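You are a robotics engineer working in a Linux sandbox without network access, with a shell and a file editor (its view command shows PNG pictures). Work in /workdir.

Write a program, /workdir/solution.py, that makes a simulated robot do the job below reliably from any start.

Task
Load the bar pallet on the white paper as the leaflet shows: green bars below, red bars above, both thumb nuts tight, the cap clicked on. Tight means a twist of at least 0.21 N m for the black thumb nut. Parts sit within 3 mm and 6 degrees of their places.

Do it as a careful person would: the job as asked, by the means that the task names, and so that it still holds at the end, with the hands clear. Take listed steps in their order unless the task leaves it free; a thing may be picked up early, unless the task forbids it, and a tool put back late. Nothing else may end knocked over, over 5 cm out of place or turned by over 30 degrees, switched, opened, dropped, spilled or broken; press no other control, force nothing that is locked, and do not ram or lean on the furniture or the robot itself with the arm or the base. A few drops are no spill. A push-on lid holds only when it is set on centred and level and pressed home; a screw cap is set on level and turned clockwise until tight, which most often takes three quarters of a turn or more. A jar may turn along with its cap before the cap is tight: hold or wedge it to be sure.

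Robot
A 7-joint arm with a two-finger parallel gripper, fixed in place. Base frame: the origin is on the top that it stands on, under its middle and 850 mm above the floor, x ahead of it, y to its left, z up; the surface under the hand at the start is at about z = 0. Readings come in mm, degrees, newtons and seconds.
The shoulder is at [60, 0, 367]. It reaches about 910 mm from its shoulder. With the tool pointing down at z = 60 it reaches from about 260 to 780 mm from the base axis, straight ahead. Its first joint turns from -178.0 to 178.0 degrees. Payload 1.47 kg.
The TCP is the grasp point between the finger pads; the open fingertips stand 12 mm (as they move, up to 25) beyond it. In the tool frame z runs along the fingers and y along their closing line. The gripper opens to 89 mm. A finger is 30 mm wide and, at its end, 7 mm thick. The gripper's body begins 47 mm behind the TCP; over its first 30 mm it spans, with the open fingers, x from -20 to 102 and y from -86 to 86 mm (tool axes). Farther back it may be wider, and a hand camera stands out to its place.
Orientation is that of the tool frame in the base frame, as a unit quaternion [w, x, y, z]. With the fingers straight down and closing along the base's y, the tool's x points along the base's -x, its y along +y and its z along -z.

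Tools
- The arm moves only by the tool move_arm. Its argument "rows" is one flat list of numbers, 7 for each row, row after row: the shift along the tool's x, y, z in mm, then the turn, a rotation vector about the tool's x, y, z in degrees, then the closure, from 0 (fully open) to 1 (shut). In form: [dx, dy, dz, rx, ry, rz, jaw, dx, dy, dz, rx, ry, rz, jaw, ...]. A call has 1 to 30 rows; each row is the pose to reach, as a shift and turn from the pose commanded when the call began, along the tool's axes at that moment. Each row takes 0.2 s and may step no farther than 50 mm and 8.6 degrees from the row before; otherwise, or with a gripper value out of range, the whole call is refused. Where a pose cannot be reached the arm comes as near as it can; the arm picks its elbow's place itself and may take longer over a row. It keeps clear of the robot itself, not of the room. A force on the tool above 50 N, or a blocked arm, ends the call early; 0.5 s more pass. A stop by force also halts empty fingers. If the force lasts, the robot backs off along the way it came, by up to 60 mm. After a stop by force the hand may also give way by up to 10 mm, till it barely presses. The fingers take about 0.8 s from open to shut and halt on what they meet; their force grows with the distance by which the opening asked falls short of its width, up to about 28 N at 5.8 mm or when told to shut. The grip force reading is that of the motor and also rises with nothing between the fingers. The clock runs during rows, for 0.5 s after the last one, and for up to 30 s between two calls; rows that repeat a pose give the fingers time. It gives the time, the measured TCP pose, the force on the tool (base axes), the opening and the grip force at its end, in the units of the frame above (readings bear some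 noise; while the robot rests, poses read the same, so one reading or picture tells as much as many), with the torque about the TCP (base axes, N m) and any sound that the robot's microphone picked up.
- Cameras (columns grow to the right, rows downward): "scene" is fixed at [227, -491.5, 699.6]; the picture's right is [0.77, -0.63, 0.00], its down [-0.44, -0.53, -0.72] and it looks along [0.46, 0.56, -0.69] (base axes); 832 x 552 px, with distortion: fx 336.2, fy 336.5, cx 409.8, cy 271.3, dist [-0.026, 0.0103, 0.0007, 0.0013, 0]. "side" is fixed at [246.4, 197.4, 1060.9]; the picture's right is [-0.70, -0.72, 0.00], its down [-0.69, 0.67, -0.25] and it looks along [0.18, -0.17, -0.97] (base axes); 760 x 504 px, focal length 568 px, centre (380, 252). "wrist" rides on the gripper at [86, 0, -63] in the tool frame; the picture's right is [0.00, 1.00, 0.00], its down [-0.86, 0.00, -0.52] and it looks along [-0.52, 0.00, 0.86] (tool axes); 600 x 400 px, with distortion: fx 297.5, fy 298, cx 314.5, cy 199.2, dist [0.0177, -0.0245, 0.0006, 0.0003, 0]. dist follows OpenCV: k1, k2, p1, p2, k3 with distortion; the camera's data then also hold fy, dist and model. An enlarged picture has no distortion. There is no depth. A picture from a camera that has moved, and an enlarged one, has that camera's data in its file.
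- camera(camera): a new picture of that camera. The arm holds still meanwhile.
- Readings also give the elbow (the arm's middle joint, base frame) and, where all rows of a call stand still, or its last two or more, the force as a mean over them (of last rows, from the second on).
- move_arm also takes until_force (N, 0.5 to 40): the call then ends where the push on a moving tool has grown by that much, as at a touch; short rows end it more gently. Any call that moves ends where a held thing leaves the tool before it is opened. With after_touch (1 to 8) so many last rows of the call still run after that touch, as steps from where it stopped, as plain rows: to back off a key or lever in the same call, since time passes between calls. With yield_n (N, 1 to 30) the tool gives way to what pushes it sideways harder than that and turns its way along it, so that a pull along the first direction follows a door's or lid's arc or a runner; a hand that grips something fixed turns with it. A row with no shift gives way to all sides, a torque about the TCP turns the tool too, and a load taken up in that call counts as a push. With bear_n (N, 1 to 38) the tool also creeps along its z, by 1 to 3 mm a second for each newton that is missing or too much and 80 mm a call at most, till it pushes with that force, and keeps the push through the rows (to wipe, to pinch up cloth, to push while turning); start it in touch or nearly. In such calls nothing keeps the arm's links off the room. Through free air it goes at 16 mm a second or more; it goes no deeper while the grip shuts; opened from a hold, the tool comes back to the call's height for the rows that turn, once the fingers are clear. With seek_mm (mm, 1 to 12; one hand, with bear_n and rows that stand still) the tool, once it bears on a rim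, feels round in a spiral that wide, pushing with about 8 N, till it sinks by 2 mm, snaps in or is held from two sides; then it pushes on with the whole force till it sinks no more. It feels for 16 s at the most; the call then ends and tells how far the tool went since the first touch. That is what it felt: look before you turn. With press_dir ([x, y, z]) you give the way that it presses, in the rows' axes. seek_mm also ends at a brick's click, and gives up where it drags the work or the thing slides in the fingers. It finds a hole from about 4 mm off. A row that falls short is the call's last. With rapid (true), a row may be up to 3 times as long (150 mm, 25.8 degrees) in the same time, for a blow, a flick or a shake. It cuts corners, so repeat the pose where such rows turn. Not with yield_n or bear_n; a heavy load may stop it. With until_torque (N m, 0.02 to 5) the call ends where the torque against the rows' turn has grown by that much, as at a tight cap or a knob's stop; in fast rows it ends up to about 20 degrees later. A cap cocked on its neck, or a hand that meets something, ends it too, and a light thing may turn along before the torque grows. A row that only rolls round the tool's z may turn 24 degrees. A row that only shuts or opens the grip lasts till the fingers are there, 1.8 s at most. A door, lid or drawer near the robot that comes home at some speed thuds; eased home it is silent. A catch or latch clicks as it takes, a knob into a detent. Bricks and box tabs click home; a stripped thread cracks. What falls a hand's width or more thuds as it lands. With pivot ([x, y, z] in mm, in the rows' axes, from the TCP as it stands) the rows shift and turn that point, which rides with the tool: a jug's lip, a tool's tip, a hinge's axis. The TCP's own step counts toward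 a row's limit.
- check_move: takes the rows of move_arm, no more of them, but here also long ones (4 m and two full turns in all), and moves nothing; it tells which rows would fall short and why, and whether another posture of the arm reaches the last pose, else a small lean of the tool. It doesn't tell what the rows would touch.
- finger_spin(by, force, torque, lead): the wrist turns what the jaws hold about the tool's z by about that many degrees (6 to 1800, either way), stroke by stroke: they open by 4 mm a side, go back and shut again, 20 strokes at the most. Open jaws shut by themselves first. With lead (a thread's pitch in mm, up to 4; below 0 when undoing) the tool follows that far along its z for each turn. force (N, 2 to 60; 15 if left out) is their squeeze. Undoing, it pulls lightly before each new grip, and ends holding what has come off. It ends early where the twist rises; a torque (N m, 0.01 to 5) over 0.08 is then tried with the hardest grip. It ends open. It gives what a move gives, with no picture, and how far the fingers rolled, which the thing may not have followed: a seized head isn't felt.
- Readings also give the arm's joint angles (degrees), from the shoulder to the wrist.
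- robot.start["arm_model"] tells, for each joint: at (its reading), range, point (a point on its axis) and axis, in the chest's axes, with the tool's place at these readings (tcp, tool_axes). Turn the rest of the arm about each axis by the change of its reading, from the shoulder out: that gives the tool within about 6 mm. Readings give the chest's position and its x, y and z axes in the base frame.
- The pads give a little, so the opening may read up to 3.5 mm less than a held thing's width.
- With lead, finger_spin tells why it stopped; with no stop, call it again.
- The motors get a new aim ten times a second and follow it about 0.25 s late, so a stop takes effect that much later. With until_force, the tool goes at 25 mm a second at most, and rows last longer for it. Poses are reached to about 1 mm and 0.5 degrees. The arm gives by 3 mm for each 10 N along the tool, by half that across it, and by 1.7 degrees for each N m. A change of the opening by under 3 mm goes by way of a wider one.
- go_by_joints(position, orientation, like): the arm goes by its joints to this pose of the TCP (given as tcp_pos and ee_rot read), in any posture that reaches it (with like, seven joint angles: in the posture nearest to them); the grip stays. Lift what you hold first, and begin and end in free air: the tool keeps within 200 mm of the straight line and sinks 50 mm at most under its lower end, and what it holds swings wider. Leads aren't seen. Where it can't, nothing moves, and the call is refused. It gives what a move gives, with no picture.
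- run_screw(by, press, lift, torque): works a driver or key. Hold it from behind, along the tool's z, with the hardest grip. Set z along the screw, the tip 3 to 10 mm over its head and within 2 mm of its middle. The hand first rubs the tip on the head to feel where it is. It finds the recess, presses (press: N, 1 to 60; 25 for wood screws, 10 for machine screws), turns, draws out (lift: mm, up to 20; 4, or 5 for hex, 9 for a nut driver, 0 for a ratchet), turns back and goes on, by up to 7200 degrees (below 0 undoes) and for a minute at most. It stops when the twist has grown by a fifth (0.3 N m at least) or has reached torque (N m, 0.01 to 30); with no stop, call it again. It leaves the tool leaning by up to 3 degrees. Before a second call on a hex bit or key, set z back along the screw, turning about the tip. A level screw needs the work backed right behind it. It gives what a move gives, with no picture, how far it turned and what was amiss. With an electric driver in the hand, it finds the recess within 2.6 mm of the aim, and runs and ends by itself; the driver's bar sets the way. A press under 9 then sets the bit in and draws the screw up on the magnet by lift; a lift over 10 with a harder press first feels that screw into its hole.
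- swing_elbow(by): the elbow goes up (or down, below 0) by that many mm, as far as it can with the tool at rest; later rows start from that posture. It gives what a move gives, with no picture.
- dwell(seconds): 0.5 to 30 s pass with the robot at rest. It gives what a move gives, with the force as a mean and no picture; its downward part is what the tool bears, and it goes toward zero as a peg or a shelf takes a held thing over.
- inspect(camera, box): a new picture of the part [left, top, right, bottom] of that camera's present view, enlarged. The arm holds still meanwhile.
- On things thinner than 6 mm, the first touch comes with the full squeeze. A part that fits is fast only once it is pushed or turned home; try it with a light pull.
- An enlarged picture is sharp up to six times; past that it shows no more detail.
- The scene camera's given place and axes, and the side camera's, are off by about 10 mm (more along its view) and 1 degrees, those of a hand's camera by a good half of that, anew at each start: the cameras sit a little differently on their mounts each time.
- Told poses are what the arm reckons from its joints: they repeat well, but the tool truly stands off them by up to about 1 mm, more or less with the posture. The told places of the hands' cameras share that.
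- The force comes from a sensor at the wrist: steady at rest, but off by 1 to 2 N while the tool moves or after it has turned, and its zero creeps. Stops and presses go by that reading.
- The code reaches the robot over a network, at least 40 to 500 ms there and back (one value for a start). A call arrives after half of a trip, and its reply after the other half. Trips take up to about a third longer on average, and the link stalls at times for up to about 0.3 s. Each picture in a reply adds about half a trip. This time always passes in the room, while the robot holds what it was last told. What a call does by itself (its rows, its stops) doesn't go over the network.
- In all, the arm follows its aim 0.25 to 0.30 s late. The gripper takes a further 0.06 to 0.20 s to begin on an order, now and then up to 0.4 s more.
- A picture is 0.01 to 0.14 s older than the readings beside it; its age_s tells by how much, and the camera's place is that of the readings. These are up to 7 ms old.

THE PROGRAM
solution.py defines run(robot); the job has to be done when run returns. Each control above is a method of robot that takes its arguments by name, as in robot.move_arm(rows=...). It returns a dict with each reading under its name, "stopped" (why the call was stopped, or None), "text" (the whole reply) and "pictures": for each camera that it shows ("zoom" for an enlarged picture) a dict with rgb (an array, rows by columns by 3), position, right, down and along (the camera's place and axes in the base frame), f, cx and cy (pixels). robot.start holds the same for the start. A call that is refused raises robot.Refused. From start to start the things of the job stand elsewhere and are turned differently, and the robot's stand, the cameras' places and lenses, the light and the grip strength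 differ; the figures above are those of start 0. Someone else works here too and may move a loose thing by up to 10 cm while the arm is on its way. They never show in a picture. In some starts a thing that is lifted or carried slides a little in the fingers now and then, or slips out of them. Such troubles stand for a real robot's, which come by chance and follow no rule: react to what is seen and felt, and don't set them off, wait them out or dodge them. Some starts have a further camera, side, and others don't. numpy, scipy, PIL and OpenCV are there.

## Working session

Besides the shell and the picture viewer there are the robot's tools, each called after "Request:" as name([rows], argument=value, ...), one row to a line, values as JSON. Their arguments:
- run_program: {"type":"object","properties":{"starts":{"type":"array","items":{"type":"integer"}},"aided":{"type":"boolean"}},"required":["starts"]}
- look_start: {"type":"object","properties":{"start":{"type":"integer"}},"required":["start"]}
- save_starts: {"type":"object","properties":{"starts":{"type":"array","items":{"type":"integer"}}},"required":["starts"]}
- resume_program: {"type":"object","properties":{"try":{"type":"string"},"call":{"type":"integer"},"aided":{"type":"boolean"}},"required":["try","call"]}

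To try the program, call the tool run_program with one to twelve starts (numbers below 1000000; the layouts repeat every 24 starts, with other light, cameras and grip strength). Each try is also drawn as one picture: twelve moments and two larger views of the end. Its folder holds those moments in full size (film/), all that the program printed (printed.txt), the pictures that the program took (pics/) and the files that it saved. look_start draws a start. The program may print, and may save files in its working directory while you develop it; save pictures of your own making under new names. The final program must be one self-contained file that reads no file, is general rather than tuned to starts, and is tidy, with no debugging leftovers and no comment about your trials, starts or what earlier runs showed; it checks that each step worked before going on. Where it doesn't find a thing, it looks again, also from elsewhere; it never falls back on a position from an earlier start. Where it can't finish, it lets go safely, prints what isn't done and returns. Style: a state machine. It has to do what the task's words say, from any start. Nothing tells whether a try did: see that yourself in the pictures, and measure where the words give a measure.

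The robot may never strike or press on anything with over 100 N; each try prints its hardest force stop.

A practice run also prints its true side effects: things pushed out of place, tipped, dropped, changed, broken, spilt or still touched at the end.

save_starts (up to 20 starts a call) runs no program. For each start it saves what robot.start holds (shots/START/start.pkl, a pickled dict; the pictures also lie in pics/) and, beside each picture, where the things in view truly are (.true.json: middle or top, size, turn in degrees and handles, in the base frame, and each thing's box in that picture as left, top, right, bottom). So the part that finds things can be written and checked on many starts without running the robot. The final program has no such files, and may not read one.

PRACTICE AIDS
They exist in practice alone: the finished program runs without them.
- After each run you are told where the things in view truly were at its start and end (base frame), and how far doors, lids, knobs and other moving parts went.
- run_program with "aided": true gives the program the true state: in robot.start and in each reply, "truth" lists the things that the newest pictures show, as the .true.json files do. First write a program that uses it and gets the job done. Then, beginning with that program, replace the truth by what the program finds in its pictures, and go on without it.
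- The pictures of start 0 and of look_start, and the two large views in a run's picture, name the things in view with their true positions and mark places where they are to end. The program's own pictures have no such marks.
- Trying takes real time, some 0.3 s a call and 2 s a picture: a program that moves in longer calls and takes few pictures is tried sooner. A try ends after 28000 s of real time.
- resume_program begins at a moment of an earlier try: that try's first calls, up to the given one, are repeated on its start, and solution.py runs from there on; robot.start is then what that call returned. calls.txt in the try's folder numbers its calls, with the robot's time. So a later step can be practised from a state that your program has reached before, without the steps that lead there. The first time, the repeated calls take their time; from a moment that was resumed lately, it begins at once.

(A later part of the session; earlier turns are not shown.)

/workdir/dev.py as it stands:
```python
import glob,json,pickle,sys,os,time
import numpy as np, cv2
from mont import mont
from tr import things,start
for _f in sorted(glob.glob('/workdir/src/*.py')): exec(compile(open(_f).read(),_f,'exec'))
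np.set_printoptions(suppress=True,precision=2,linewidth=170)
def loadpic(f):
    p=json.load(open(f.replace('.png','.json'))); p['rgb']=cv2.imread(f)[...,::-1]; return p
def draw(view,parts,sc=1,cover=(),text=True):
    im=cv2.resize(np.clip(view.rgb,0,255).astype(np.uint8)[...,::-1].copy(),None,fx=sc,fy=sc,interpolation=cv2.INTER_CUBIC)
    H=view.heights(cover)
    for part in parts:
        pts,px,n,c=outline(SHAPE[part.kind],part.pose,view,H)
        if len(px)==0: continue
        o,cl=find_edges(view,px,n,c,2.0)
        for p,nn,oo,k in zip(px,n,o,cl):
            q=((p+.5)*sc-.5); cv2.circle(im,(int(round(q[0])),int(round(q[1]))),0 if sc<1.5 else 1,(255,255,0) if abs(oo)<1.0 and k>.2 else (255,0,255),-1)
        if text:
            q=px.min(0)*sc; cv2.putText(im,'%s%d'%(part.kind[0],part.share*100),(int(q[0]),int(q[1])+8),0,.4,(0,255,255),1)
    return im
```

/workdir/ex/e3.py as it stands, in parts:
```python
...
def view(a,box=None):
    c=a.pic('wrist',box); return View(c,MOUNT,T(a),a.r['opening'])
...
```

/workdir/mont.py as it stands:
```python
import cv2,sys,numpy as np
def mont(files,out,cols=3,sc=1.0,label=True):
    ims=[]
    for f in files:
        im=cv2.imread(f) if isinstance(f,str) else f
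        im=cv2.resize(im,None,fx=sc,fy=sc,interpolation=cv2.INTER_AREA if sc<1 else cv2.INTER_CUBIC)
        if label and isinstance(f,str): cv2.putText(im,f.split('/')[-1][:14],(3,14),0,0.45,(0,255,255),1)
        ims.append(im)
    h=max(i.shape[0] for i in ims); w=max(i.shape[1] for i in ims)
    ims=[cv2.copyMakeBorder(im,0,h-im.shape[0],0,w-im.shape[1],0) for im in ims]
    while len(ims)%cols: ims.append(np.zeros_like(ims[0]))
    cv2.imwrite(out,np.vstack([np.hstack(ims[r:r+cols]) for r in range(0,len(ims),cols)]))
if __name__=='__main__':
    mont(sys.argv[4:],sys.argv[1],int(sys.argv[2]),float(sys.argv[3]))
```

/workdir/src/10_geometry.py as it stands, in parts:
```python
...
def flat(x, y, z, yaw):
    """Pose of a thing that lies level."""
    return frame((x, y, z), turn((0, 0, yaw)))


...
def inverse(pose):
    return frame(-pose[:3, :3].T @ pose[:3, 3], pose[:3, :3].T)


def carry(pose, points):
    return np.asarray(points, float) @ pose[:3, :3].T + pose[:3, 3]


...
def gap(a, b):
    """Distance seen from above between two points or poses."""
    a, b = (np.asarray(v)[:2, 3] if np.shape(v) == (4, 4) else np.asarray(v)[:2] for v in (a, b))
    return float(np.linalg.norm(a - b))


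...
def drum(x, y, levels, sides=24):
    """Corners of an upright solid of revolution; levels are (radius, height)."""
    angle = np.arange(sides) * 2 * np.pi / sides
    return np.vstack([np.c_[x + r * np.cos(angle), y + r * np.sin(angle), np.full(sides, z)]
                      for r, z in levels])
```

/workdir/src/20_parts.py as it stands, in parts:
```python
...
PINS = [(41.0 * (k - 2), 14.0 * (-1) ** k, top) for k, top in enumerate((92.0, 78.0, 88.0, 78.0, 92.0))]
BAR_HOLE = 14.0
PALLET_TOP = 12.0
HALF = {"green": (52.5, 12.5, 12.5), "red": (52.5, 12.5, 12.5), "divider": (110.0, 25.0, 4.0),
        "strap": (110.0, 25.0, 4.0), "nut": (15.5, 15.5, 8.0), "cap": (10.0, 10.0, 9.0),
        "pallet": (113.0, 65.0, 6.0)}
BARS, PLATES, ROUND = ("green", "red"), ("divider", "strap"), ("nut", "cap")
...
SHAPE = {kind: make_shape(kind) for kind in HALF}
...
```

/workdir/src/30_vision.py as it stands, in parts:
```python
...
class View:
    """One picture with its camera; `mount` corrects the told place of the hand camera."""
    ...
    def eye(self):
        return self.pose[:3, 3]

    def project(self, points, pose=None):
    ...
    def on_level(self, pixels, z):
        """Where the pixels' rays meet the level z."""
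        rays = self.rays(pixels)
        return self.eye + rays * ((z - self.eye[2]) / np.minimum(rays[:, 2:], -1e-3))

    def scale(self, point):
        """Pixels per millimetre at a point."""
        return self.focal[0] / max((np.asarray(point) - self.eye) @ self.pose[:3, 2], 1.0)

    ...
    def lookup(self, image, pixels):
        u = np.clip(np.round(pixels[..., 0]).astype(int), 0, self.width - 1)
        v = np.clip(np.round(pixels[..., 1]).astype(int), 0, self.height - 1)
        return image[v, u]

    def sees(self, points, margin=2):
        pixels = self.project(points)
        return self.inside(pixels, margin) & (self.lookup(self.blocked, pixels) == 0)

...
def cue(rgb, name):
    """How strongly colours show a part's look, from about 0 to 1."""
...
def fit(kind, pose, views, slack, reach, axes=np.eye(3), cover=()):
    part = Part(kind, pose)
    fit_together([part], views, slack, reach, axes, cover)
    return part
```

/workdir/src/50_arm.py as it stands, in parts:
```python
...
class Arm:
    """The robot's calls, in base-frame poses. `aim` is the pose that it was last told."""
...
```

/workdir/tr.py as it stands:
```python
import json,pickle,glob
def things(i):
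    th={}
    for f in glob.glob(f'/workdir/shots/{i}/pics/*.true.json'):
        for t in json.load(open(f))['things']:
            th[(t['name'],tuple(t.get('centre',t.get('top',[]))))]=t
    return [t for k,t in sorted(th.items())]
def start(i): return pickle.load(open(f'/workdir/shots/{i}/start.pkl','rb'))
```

View /workdir/tmp/a.png

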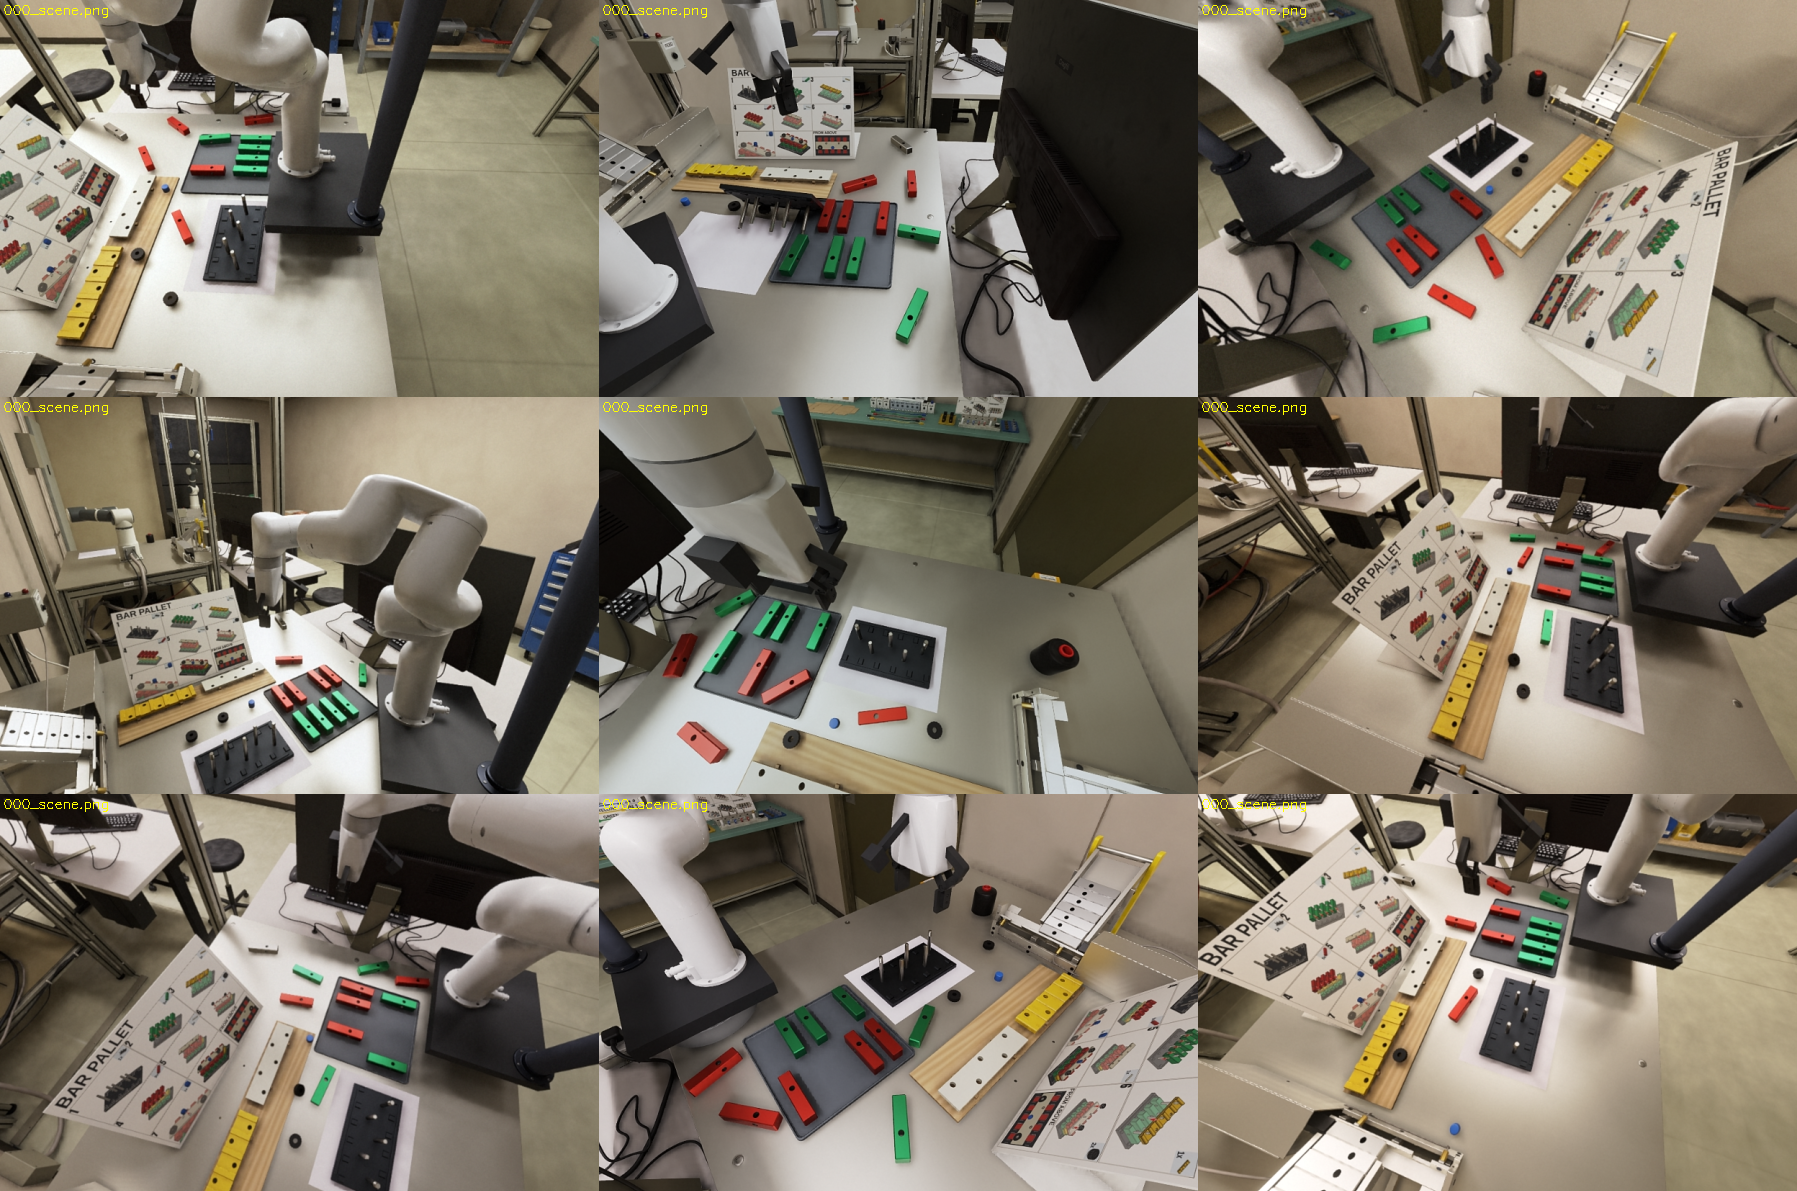

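```bash
cd /workdir
cat > src/40_detect.py <<'EOF'
# ---------------------------------------------------------------- finding parts

CELL = 2.0
REST_HEIGHT = {"green": 14.5, "red": 14.5, "divider": 20.0, "strap": 20.0, "nut": 10.0, "cap": 11.0, "pallet": 0.0}


class Overhead:
    """A picture redrawn from above on one level, as far as the arm reaches."""

    def __init__(self, view, level):
        self.view, self.level = view, level
        border = np.mgrid[0:view.width:9j, 0:view.height:9j].reshape(2, -1).T
        spots = np.clip(view.on_level(border, level)[:, :2], (-200, -900), (960, 900))
        self.low = spots.min(0)
        x, y = (np.arange(a, b + CELL, CELL) for a, b in zip(self.low, spots.max(0)))
        grid = np.stack([*np.meshgrid(x, y), np.full((len(y), len(x)), level)], -1)
        pixels = view.project(grid)
        self.known = view.sees(grid) & ((grid - view.eye) @ view.pose[:3, 2] > 30)
        blur = 0.4 * CELL * view.scale(view.on_level([view.centre], level)[0])
        rgb = cv2.GaussianBlur(view.rgb, (0, 0), blur) if blur > 0.6 else view.rgb
        self.rgb = cv2.remap(rgb, pixels.astype(np.float32), None, cv2.INTER_LINEAR)

    def place(self, column, row):
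        return np.array([*(self.low + CELL * np.array([column, row])), self.level])

    def stencil(self, kind, yaw, spot, border):
        """Weights that average inside a part's outline, and in a border round it."""
        corners = carry(flat(0, 0, 0, yaw), SHAPE[kind].corners)
        slant = (spot - self.view.eye)[:2] / (self.view.eye[2] - self.level)
        shadow = (corners[:, :2] + (corners[:, 2:] - corners[:, 2].mean()) * slant) / CELL
        half = int(np.abs(shadow).max() + border / CELL + 3)
        inner = np.zeros((2 * half + 1,) * 2, np.uint8)
        cv2.fillConvexPoly(inner, cv2.convexHull((16 * (shadow + half)).astype(np.int32)), 1, shift=4)
        away = cv2.distanceTransform(1 - inner, cv2.DIST_L2, 3) * CELL
        ring = (away > 2) & (away <= 2 + border)
        return (inner / inner.sum()).astype(np.float32), (ring / ring.sum()).astype(np.float32)

    def matches(self, kind, look, least, yaws, border=6):
        """Poses where `look` (0 to 1) fills a part's outline and stops there, best first."""
        look = np.where(self.known, look, 0).astype(np.float32)
        unknown = (~self.known).astype(np.float32)
        area = 4 * HALF[kind][0] * HALF[kind][1] / CELL ** 2
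        pad, found = int(HALF[kind][0] / CELL) + 8, []
        _, _, stats, middles = cv2.connectedComponentsWithStats((look > 0.5).astype(np.uint8))
        for (left, top, width, height, size), middle in zip(stats[1:], middles[1:]):
            if size < 0.3 * area:
                continue
            window = np.s_[max(top - pad, 0):top + height + pad, max(left - pad, 0):left + width + pad]
            scores = []
            for yaw in yaws:
                inner, ring = self.stencil(kind, yaw, self.place(*middle), border)
                scores.append(cv2.filter2D(look[window] + 0.4 * unknown[window], -1, inner - ring))
            best, which = np.max(scores, 0), np.argmax(scores, 0)
            peak = (best >= cv2.dilate(best, np.ones((9, 9)))) & (best > least)
            for row, column in np.argwhere(peak):
                spot = self.place(column + window[1].start, row + window[0].start)
                found.append((best[row, column], flat(*spot[:2], REST_HEIGHT[kind], yaws[which[row, column]])))
        poses = []
        for _, pose in sorted(found, key=lambda match: -match[0]):
            if not any(overlap(kind, pose, other) for other in poses):
                poses.append(pose)
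        return poses


def overlap(kind, a, b):
    """Whether two poses of a kind of part claim the same room."""
    return bool((np.abs(carry(inverse(a), b[:3, 3])[:2]) < 1.6 * np.array(HALF[kind][:2])).all())


def ramp(value, low, high):
    return np.clip((value - low) / (high - low), 0, 1)


def guess_bars(view, kind):
    chart = Overhead(view, REST_HEIGHT[kind])
    return chart.matches(kind, ramp(cue(chart.rgb, kind), 0.08, 0.2), 0.5, np.arange(0, 180, 6))
EOF
cat > ex/d1.py <<'EOF'
import sys; sys.path.insert(0,'/workdir')
from dev import *
for i in range(24):
    s=start(i); T=things(i); out=[]
    v=View(s['pictures']['scene']); t0=time.time(); al=[]
    for kind in BARS:
        tr=np.array([t['centre'] for t in T if t['name'].startswith(kind)])
        g=guess_bars(v,kind); al+=g
        out.append([int(min(gap(p,c) for c in tr)) for p in g])
    tr=np.array([t['centre'] for t in T if 'anodised' in t['name']])
    print(i,out,round(time.time()-t0,2),np.median([p[:2,3] for p in al],0).round(),np.median(tr[:,:2],0))
EOF
python3 ex/d1.py
```

```text
0 [[2, 4, 5, 3, 6], [3, 4, 3, 6, 6]] 1.05 [312. -85.] [317.5 -84.5]
1 [[19, 17, 18, 52, 600], [24, 15, 21, 18, 28]] 0.9 [ 338. -128.] [ 282.5 -116. ]
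2 [[9, 9, 8, 7, 567], [8, 16, 8, 7, 3]] 0.93 [357.  99.] [329.   48.5]
3 [[11, 11, 17, 13], [17, 12, 14, 511, 276]] 0.74 [354. -46.] [309. -40.]
4 [[10, 8, 12, 11, 14], [17, 9, 13, 18, 312, 8, 195, 359]] 2.35 [350. 166.] [339.5 144.5]
5 [[16, 13, 14, 19, 19, 47], [15, 14, 11, 9, 14]] 0.7 [ 288. -119.] [ 308. -127.]
6 [[13, 9, 11, 10, 13], [16, 16, 13, 15, 14, 718, 53, 229, 326]] 0.96 [520.   7.] [467.5 -44.5]
7 [[27, 26, 23, 29, 21, 61, 72], [24, 32, 34, 28, 35]] 0.84 [274.  18.] [289.   24.5]
8 [[8, 5, 8, 8, 10, 957], [11, 5, 10, 14, 9, 604]] 0.93 [417. -17.] [420.5 -42.5]
9 [[16, 16, 17, 16, 14, 620], [16, 19, 17, 17, 17]] 0.78 [ 126. -340.] [ 110. -346.]
10 [[9, 5, 11, 19, 9], [9, 6, 7, 2, 4]] 0.52 [ 161. -347.] [ 160. -345.]
11 [[9, 10, 14, 10], [2, 8, 12, 4, 8]] 0.68 [324. -92.] [312.5 -74. ]
12 [[14, 14, 13, 19, 15, 844], [12, 14, 13, 19, 12, 685, 283]] 0.99 [472.   2.] [475.  -20.5]
13 [[8, 15, 13, 10, 15], [10, 12, 16, 12, 7]] 0.7 [332. 133.] [335. 144.]
14 [[19, 17, 18, 18, 17], [15, 20, 14, 12, 12]] 0.76 [ 177. -238.] [ 165.5 -226.5]
15 [[18, 19, 19, 21, 17, 138, 141, 350], [21, 21, 21, 19, 21, 24, 59]] 1.03 [292. -76.] [346. -44.]
16 [[24, 20, 21, 22], [22, 21, 37, 56]] 0.98 [411. -31.] [413.  -51.5]
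17 [[22, 18, 24, 16, 20, 416, 44], [17, 21, 23, 29, 21, 343, 320]] 1.4 [354.  52.] [329.5  11. ]
18 [[18, 17, 16, 17, 16, 203, 220, 355, 238, 353], [16, 13, 13, 14, 12, 56]] 1.16 [ 333. -146.] [346. -74.]
19 [[35, 18, 18, 17], [24, 29, 19, 25, 34, 467, 269]] 1.08 [ 342. -142.] [311. -66.]
20 [[22, 34, 44, 13, 38], [46, 24, 32, 37, 50, 74]] 1.05 [356. 146.] [346.  85.]
21 [[11, 10, 10, 11, 11, 868], [13, 14, 14, 13, 12, 588, 230]] 0.99 [460. -21.] [421.5 -42.5]
22 [[9, 9, 12, 13, 13, 558], [8, 14, 14, 7, 7]] 0.76 [ 184. -339.] [ 165.5 -334.5]
23 [[13, 12, 20], [7, 11, 13, 14, 16, 200, 431]] 0.83 [368. 187.] [280. 173.]
```

```bash
cd /workdir && cat >> src/40_detect.py <<'EOF'


def brightness(chart):
    return np.log(chart.rgb.max(2) + 8)


def guess_pallet(view):
    chart = Overhead(view, PALLET_TOP / 2)
    light = brightness(chart)
    around = cv2.morphologyEx(np.where(chart.known, light, 0), cv2.MORPH_CLOSE, np.ones((85, 85)))
    loaded = np.max([cue(chart.rgb, name) for name in ("red", "green", "yellow")], 0)
    look = np.maximum(ramp(around - light, 0.5, 0.9), ramp(loaded, 0.2, 0.3) * 0.45)
    return chart.matches("pallet", look, 0.45, np.arange(0, 180, 5), 12)
EOF
cat > ex/d2.py <<'EOF'
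import sys; sys.path.insert(0,'/workdir')
from dev import *
def pallet_of(i):
    T=things(i); s=[t for t in T if t['name']=='white strap'][0]; d=[t for t in T if t['name']=='yellow divider'][0]
    T=flat(*d['centre'][:2],0,d['yaw']); return carry(T,[163,-295,0])
if __name__=='__main__':
  for i in range(24):
    s=start(i); T=things(i); out=[]; c=pallet_of(i)
    for n in ('scene','side'):
        v=View(s['pictures'][n]); t0=time.time()
        out.append([int(gap(p,c)) for p in guess_pallet(v)])
    print(i,c.round(),out,round(time.time()-t0,2))
EOF
python3 ex/d2.py
```

```text
0 [478. 164.   0.] [[12, 604], [7, 788, 617, 230]] 0.67
1 [230. 194.   0.] [[32, 288, 648], [210, 664, 350]] 0.55
2 [223. 337.   0.] [[22, 822, 849, 529, 208], [17, 214, 591, 455]] 0.91
3 [218. 252.   0.] [[21, 957, 742, 865, 830, 521], [710]] 0.6
4 [218. 452.   0.] [[5, 221, 751], [2, 813, 226, 976, 692, 1063]] 0.85
5 [472. 157.   0.] [[15, 610], [17, 395, 812, 232, 354, 520]] 0.82
6 [196. 121.   0.] [[239, 181, 923, 829, 224, 820], [135, 160, 672]] 0.55
7 [222. 351.   0.] [[16, 277, 864, 535, 896], [33, 231, 236, 374]] 0.41
8 [189. 120.   0.] [[193, 218, 629], [171]] 0.75
9 [ 452. -218.    0.] [[19, 517, 732, 666], [22, 669, 417, 653]] 0.6
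10 [ 452. -218.    0.] [[10, 629, 771, 262, 461, 822, 722], [10, 363, 667]] 0.64
11 [474. 157.   0.] [[7, 674, 916, 755, 216, 1061, 1034, 853], [25, 412, 198, 543]] 0.54
12 [188. 120.   0.] [[188, 610], [127, 267]] 0.41
13 [224. 447.   0.] [[2, 338, 620, 710], [20, 487, 685, 231]] 0.82
14 [332.  24.   0.] [[18, 401, 483, 738, 963, 336, 459], [2, 237]] 0.69
15 [218. 252.   0.] [[21, 187, 351, 421, 706], [12, 873, 844, 570, 257]] 0.89
16 [189. 121.   0.] [[382, 240, 891, 813], [383, 227, 110, 652]] 0.71
17 [218. 352.   0.] [[13, 850], [10]] 0.4
18 [218. 252.   0.] [[16, 359, 411, 417, 909, 210, 798, 732, 920], [12, 226, 679, 358]] 0.74
19 [474. 165.   0.] [[20, 817, 941, 231, 933, 846], [6, 393, 835, 550, 236]] 0.73
20 [218. 452.   0.] [[14, 1138, 957, 801, 284, 519], [4, 280, 638, 342]] 0.87
21 [204. 124.   0.] [[186, 171, 378], [161, 298]] 0.64
22 [ 456. -228.    0.] [[21, 786, 519], [7, 394, 669, 237]] 0.56
23 [229. 446.   0.] [[8, 1044, 232, 1043, 857, 567, 347, 935, 594], [11, 224]] 0.6
```

```bash
cd /workdir && python3 - <<'EOF'
s=open('src/40_detect.py').read()
s=s[:s.index('def guess_bars')]
s+='''def darkness(chart, width):
    """How much darker each place is than what lies round it, for things up to a width."""
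    light = np.log(chart.rgb.max(2) + 8)
    cells = int(width / CELL) | 1
    brush = cv2.getStructuringElement(cv2.MORPH_ELLIPSE if cells < 40 else cv2.MORPH_RECT, (cells, cells))
    return cv2.morphologyEx(np.where(chart.known, light, 0), cv2.MORPH_CLOSE, brush) - light


def guess_plates(view, kind):
    """Poses where five dark spots stand like the pallet's pins."""
    chart = Overhead(view, REST_HEIGHT[kind] + 4)
    holes = cv2.morphologyEx(np.where(chart.known, darkness(chart, 18), 0), cv2.MORPH_OPEN, np.ones((2, 2)))
    holes = cv2.GaussianBlur(holes, (0, 0), 1.3)
    around = cv2.medianBlur(np.clip(chart.rgb[::2, ::2], 0, 255).astype(np.uint8), 7).astype(np.float32)
    yellow = cue(around, "yellow")
    suits = yellow > 0.3 if kind == "divider" else (yellow < 0.25) & (np.ptp(around, axis=2) < 0.35 * around.max(2))
    spots = np.argwhere((holes >= cv2.dilate(holes, np.ones((7, 7)))) & (holes > 0.1))
    spots = spots[suits[spots[:, 0] // 2, spots[:, 1] // 2]]
    spots = spots[np.argsort(-holes[tuple(spots.T)])[:400]] @ (1j, 1)
    pattern = np.array([x + 1j * y for x, y, _ in PINS]) / CELL
    way = (spots[None] - spots[:, None]) / (pattern[4] - pattern[0])
    first, last = np.nonzero(np.abs(np.abs(way) - 1) < 0.05)
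    places = spots[first, None] + way[first, last, None] * (pattern - pattern[0])
    misses = np.abs(places[:, 1:4, None] - spots).min(2, initial=99).max(1) * CELL
    poses = []
    for k in np.argsort(misses)[:8]:
        middle = places[k, 0] - way[first[k], last[k]] * pattern[0]
        pose = flat(*chart.place(middle.real, middle.imag)[:2], REST_HEIGHT[kind],
                    np.angle(way[first[k], last[k]], deg=True))
        if misses[k] < 4.5 and not any(overlap(kind, pose, other) for other in poses):
            poses.append(pose)
    return poses


def guess(view, kind):
    """Likely poses of a kind of part in a picture."""
    if kind in PLATES:
        return guess_plates(view, kind)
    chart = Overhead(view, max(REST_HEIGHT[kind], 6))
    if kind in BARS:
        return chart.matches(kind, ramp(cue(chart.rgb, kind), 0.08, 0.2), 0.5, np.arange(0, 180, 6))
    if kind == "cap":
        return chart.matches(kind, ramp(cue(chart.rgb, "blue"), 0.12, 0.28), 0.45, [0])
    if kind == "nut":
        grey = ramp(np.ptp(chart.rgb, axis=2), 45, 25)
        return chart.matches(kind, grey * ramp(darkness(chart, 56), 0.2, 0.55), 0.45, [0], 5)
    loaded = np.max([cue(chart.rgb, name) for name in ("red", "green", "yellow")], 0)
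    look = np.maximum(ramp(darkness(chart, 170), 0.5, 0.9), 0.45 * ramp(loaded, 0.2, 0.3))
    return chart.matches(kind, look, 0.45, np.arange(0, 180, 5), 12)[:3]


def colours_at(view, pose, points):
    """Colours of the visible ones among points of a part."""
    world = carry(pose, points)
    return view.lookup(view.rgb, view.project(world)[view.sees(world)])


def hole_contrast(view, pose, middle, radius):
    """How far the colour inside a hole's rim differs from that round it."""
    inside, around = (colours_at(view, pose, drum(*middle[:2], [(r * radius, middle[2]) for r in radii], 10))
                      for radii in ((0.3, 0.65), (1.45, 1.75)))
    if min(len(inside), len(around)) < 8:
        return 0.0
    around = np.median(around, 0)
    return float(np.median(np.linalg.norm(inside - around, axis=1)) / (np.linalg.norm(around) + 20))


def half_turn(pose):
    return pose @ flat(0, 0, 0, 180)


def settle(view, kind, pose):
    """Fit a guessed part, the right way round."""
    slack = (6, 6, 2.5, 0.7, 0.7, 5) if kind != "pallet" else (8, 8, 0.5, 0.2, 0.2, 5)
    part = fit(kind, pose, [view], slack, 7)
    if kind in BARS or kind == "pallet":
        both = [fit(kind, way, [view], slack, 2.5) for way in (part.pose, half_turn(part.pose))]
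        if kind == "pallet":
            return max(both, key=lambda p: p.share)
        return max(both, key=lambda p: hole_contrast(view, p.pose, (BAR_HOLE, 0, 12.5), 5.4))
    return part


def detect(view, kinds):
    return [settle(view, kind, pose) for kind in kinds for pose in guess(view, kind)[:9]]
'''
open('src/40_detect.py','w').write(s)
EOF
cat >> dev.py <<'EOF'
KN={'green':'green anodised bar','red':'red anodised bar','nut':'black thumb nut','cap':'blue cap','strap':'white strap','divider':'yellow divider','pallet':'bar pallet'}
def truth(i,kind):
    T=things(i%24); r=[np.array(t['centre']) for t in T if t['name']==KN[kind]]
    if kind=='pallet' and not r:
        d=[t for t in T if t['name']=='yellow divider'][0]; r=[carry(flat(*d['centre'][:2],0,d['yaw']),[163,-295,0])]
    return r
EOF
cat > ex/d3.py <<'EOF'
import sys; sys.path.insert(0,'/workdir')
from dev import *
name=sys.argv[1]
ims=[]
for i in range(24):
    s=start(i); a=Arm(type('R',(),{'start':s})); t0=time.time()
    v=View(s['pictures'][name],np.eye(4),a.pose,88.8) if name=='wrist' else View(s['pictures'][name])
    P=detect(v,HALF); line=''
    for k in HALF:
        tr=truth(i,k); seen=[c for c in tr if v.sees(c[None],10)[0]]
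        good=[p for p in P if p.kind==k and min(gap(p.pose,c) for c in tr)<35]; bad=[p for p in P if p.kind==k and p not in good]
        line+=' %s%d/%d%s%s'%(k[0],len(good),len(seen),[int(p.share*100) for p in good] if good else '',('x'+str([int(p.share*100) for p in bad if p.share>.3])) if any(p.share>.3 for p in bad) else '')
    print(i,round(time.time()-t0,1),line.replace(', ',','))
    ims.append(draw(v,P))
mont(ims[:12],'tmp/a.png',3); mont(ims[12:],'tmp/b.png',3)
EOF
python3 ex/d3.py wrist; python3 ex/d3.py side
```

```text
0 1.1  g0/0 r4/3[61,92,77,6] d1/1[67] s1/1[94] n2/2[90,100]x[32] c1/1[80] p1/1[94]x[47]
1 0.9  g1/0[58] r4/3[76,76,46,87] d0/0 s1/1[71] n0/0x[32,32] c1/1[85] p0/0x[61]
2 0.6  g0/0 r1/1[100] d0/0 s1/1[83] n1/1[86]x[34,45,30] c0/0 p0/0
3 1.2  g0/0 r4/1[98,40,43,65] d0/0 s1/1[72] n1/1[73]x[34,32,32] c1/1[40] p0/0x[35]
4 1.0  g2/1[92,31] r3/2[90,98,63]x[33] d0/0 s0/0 n0/0x[32,46] c0/0 p0/0x[60]
5 1.0  g0/0 r1/0[57] d0/0 s0/1 n2/2[60,70]x[32,31,33] c0/0 p1/1[45]x[87]
6 1.7  g5/5[91,58,80,77,66] r5/5[80,76,71,32,51] d0/0 s1/1[69] n0/1x[33,30,36] c0/0 p0/1
7 1.6  g4/4[63,70,77,32] r4/4[95,84,81,89]x[38] d0/0 s1/1[81] n2/2[86,100]x[36,37] c1/1[60] p1/1[89]x[33]
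8 1.3  g0/0 r4/5[80,93,66,32] d0/1 s0/1 n1/1[90]x[33,39] c0/0x[50] p1/1[7]
9 0.7  g0/0 r0/0 d0/1 s0/1 n2/2[96,88]x[34] c1/1[100] p1/1[79]x[40]
10 1.5  g4/4[72,74,69,84] r5/5[87,70,45,84,71] d1/1[100] s1/1[86] n2/2[100,100]x[36,33,39,37,47] c1/1[55] p1/1[68]
11 1.1  g0/0 r3/3[50,69,74]x[30] d1/1[66] s1/1[66] n2/2[90,100]x[34,30,39,36,34,34] c1/1[60] p1/1[49]x[61]
12 0.9  g1/1[90]x[36] r1/5[78]x[50] d0/0 s1/1[71] n1/1[60]x[38,44,36] c1/1[45] p0/0
13 1.7  g4/4[89,94,80,51] r5/5[85,92,96,93,97] d0/1 s1/1[93] n2/2[100,100]x[33,42] c1/1[65] p1/1[35]
14 0.8  g0/0 r0/0 d1/1[76] s0/1 n2/2[85,90]x[33] c1/1[70] p0/0
15 0.9  g1/1[100] r2/4[100,52] d1/1[63] s1/1[75] n2/2[80,86]x[33,37,32,31] c1/1[75] p0/0
16 1.3  g5/5[58,90,49,85,76] r4/4[66,69,76,58] d0/0 s0/0 n1/1[100]x[44,60] c0/0 p0/0
17 0.8  g1/1[77] r3/1[87,65,58] d0/0 s0/1 n0/0x[53] c1/1[70] p0/0
18 1.0  g2/2[97,81] r4/4[61,63,61,60]x[43] d0/0 s0/0 n0/0x[40,33,33] c0/0 p0/0x[35]
19 1.0  g1/1[22] r5/4[100,94,77,88,13]x[57] d0/0 s0/0 n1/1[93]x[38] c0/1x[45] p0/0
20 1.0  g1/1[98] r4/1[100,38,69,50] d0/0 s0/0 n0/0x[53,30,34] c0/0 p0/0x[50]
21 1.1  g0/0 r3/4[62,65,29]x[38,36] d0/1 s1/1[70] n1/1[70]x[40,36,42] c1/1[90]x[45] p0/1
22 0.9  g1/1[98] r0/0x[48] d0/0 s1/1[97] n2/2[84,100]x[33,32,35] c1/1[65] p1/1[91]
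23 1.1  g0/0 r5/5[51,100,88,78,96]x[33] d0/1 s1/1[99] n1/1[78]x[32,37] c0/0 p0/0x[50]
0 2.3  g5/5[97,72,85,68,97] r5/5[97,75,77,60,39] d1/1[82] s0/1 n1/2[52]x[42,32,36,40,36] c0/1 p1/1[97]
1 1.9  g5/5[94,100,75,94,21] r5/5[94,97,89,76,64] d1/1[99] s1/1[100] n2/2[45,45]x[36,36,36,39] c1/1[0] p0/1x[34,54]
2 2.2  g5/5[81,95,93,100,80] r5/5[97,89,93,87,100] d1/1[91] s1/1[84]x[35] n2/2[50,75]x[32,40,54,40,41] c1/1[45] p1/1[96]x[44]
3 1.8  g5/5[72,53,93,47,50] r4/5[72,61,46,40] d1/1[87] s1/1[90] n2/2[50,87]x[44] c1/1[35] p0/1
4 2.2  g5/5[79,77,88,70,100] r5/5[76,88,92,82,78] d1/1[88] s1/1[86] n2/2[50,45]x[54] c1/1[45] p1/1[85]x[43]
5 2.2  g3/5[68,78,32] r5/5[92,73,95,79,50]x[43] d1/1[71] s1/1[71] n2/2[53,53]x[36,36,50] c0/1 p1/1[55]
6 1.9  g5/5[63,60,84,100,45] r5/5[100,56,61,87,63] d1/1[96] s1/1[92] n1/2[52]x[32,36] c1/1[50] p0/1x[42]
7 1.8  g5/5[44,95,63,91,66]x[43] r5/5[65,100,100,100,100] d1/1[88] s1/1[86] n2/2[50,95]x[40,33] c1/1[45] p1/1[26]x[47]
8 2.3  g5/5[72,92,75,64,70] r4/5[100,75,67,92] d0/1 s0/1 n2/2[45,47]x[34,34,34,43,47] c1/1[0] p0/1
9 2.0  g5/5[100,79,100,100,100] r5/5[100,75,100,100,100] d1/1[100] s1/1[100] n2/2[52,52]x[34,33,44,37,53,41] c1/1[40] p1/1[78]
10 2.0  g5/5[76,63,73,87,91] r5/5[66,100,84,73,74] d1/1[75] s1/1[79] n2/2[52,88]x[36,45,44,32] c1/1[45] p1/1[77]
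11 1.8  g5/5[78,74,64,100,80] r4/5[75,85,84,70] d1/1[78] s1/1[78]x[40] n2/2[64,58]x[37] c1/1[55] p1/1[92]x[55]
12 1.7  g5/5[66,90,100,100,88] r5/5[60,100,57,68,40] d0/1 s1/1[100]x[43] n1/2[57]x[37] c1/1[45] p0/1x[42]
13 2.1  g5/5[94,86,76,100,50] r5/5[74,100,94,97,61] d1/1[95] s1/1[98] n2/2[47,45]x[41,52,56] c1/1[0] p1/1[65]x[36]
14 1.9  g5/5[93,77,83,34,55] r5/5[77,88,95,63,70] d1/1[94] s1/1[100] n2/2[50,50]x[33,46,33,32,33] c0/1 p1/1[68]x[49]
15 2.2  g5/5[89,100,79,64,21] r4/5[77,47,64,30] d1/1[79] s1/1[82]x[39] n2/2[62,53]x[40,43,33] c1/1[45] p1/1[91]x[40]
16 1.8  g4/5[100,79,27,27]x[42] r4/5[91,57,79,69] d1/1[87] s1/1[100] n2/2[47,100]x[41] c1/1[25] p0/1x[36]
17 1.7  g5/5[83,100,90,78,95] r5/5[70,97,74,86,88]x[33] d1/1[86] s1/1[98]x[39] n2/2[52,64]x[37,45,54] c1/1[35] p1/1[92]
18 2.1  g5/5[41,93,92,100,74] r5/5[97,100,83,100,100] d1/1[92] s1/1[91] n2/2[50,68]x[30,39] c1/1[40] p1/1[93]x[40]
19 2.0  g5/5[73,64,68,60,86] r5/5[93,88,81,82,65] d1/1[85] s1/1[90] n2/2[60,52]x[45] c1/1[45] p1/1[90]
20 2.0  g5/5[92,85,96,100,94] r5/5[83,89,70,78,79] d1/1[79] s1/1[86]x[41] n2/2[57,57]x[40,56,44,32,44] c1/1[50] p1/1[92]x[50,39]
21 1.7  g5/5[74,92,94,74,100] r4/5[100,100,82,68] d0/1 s1/1[100]x[37] n2/2[66,66]x[44,33] c1/1[35] p0/1x[43,47]
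22 1.7  g3/5[74,76,67] r3/5[87,66,45] d1/1[84] s0/1 n2/2[57,55]x[33,44] c1/1[55] p1/1[94]
23 1.7  g5/5[97,78,97,95,100] r3/5[76,100,100] d1/1[80] s0/1 n2/2[52,68]x[40,36] c1/1[50] p1/1[95]x[40]
```

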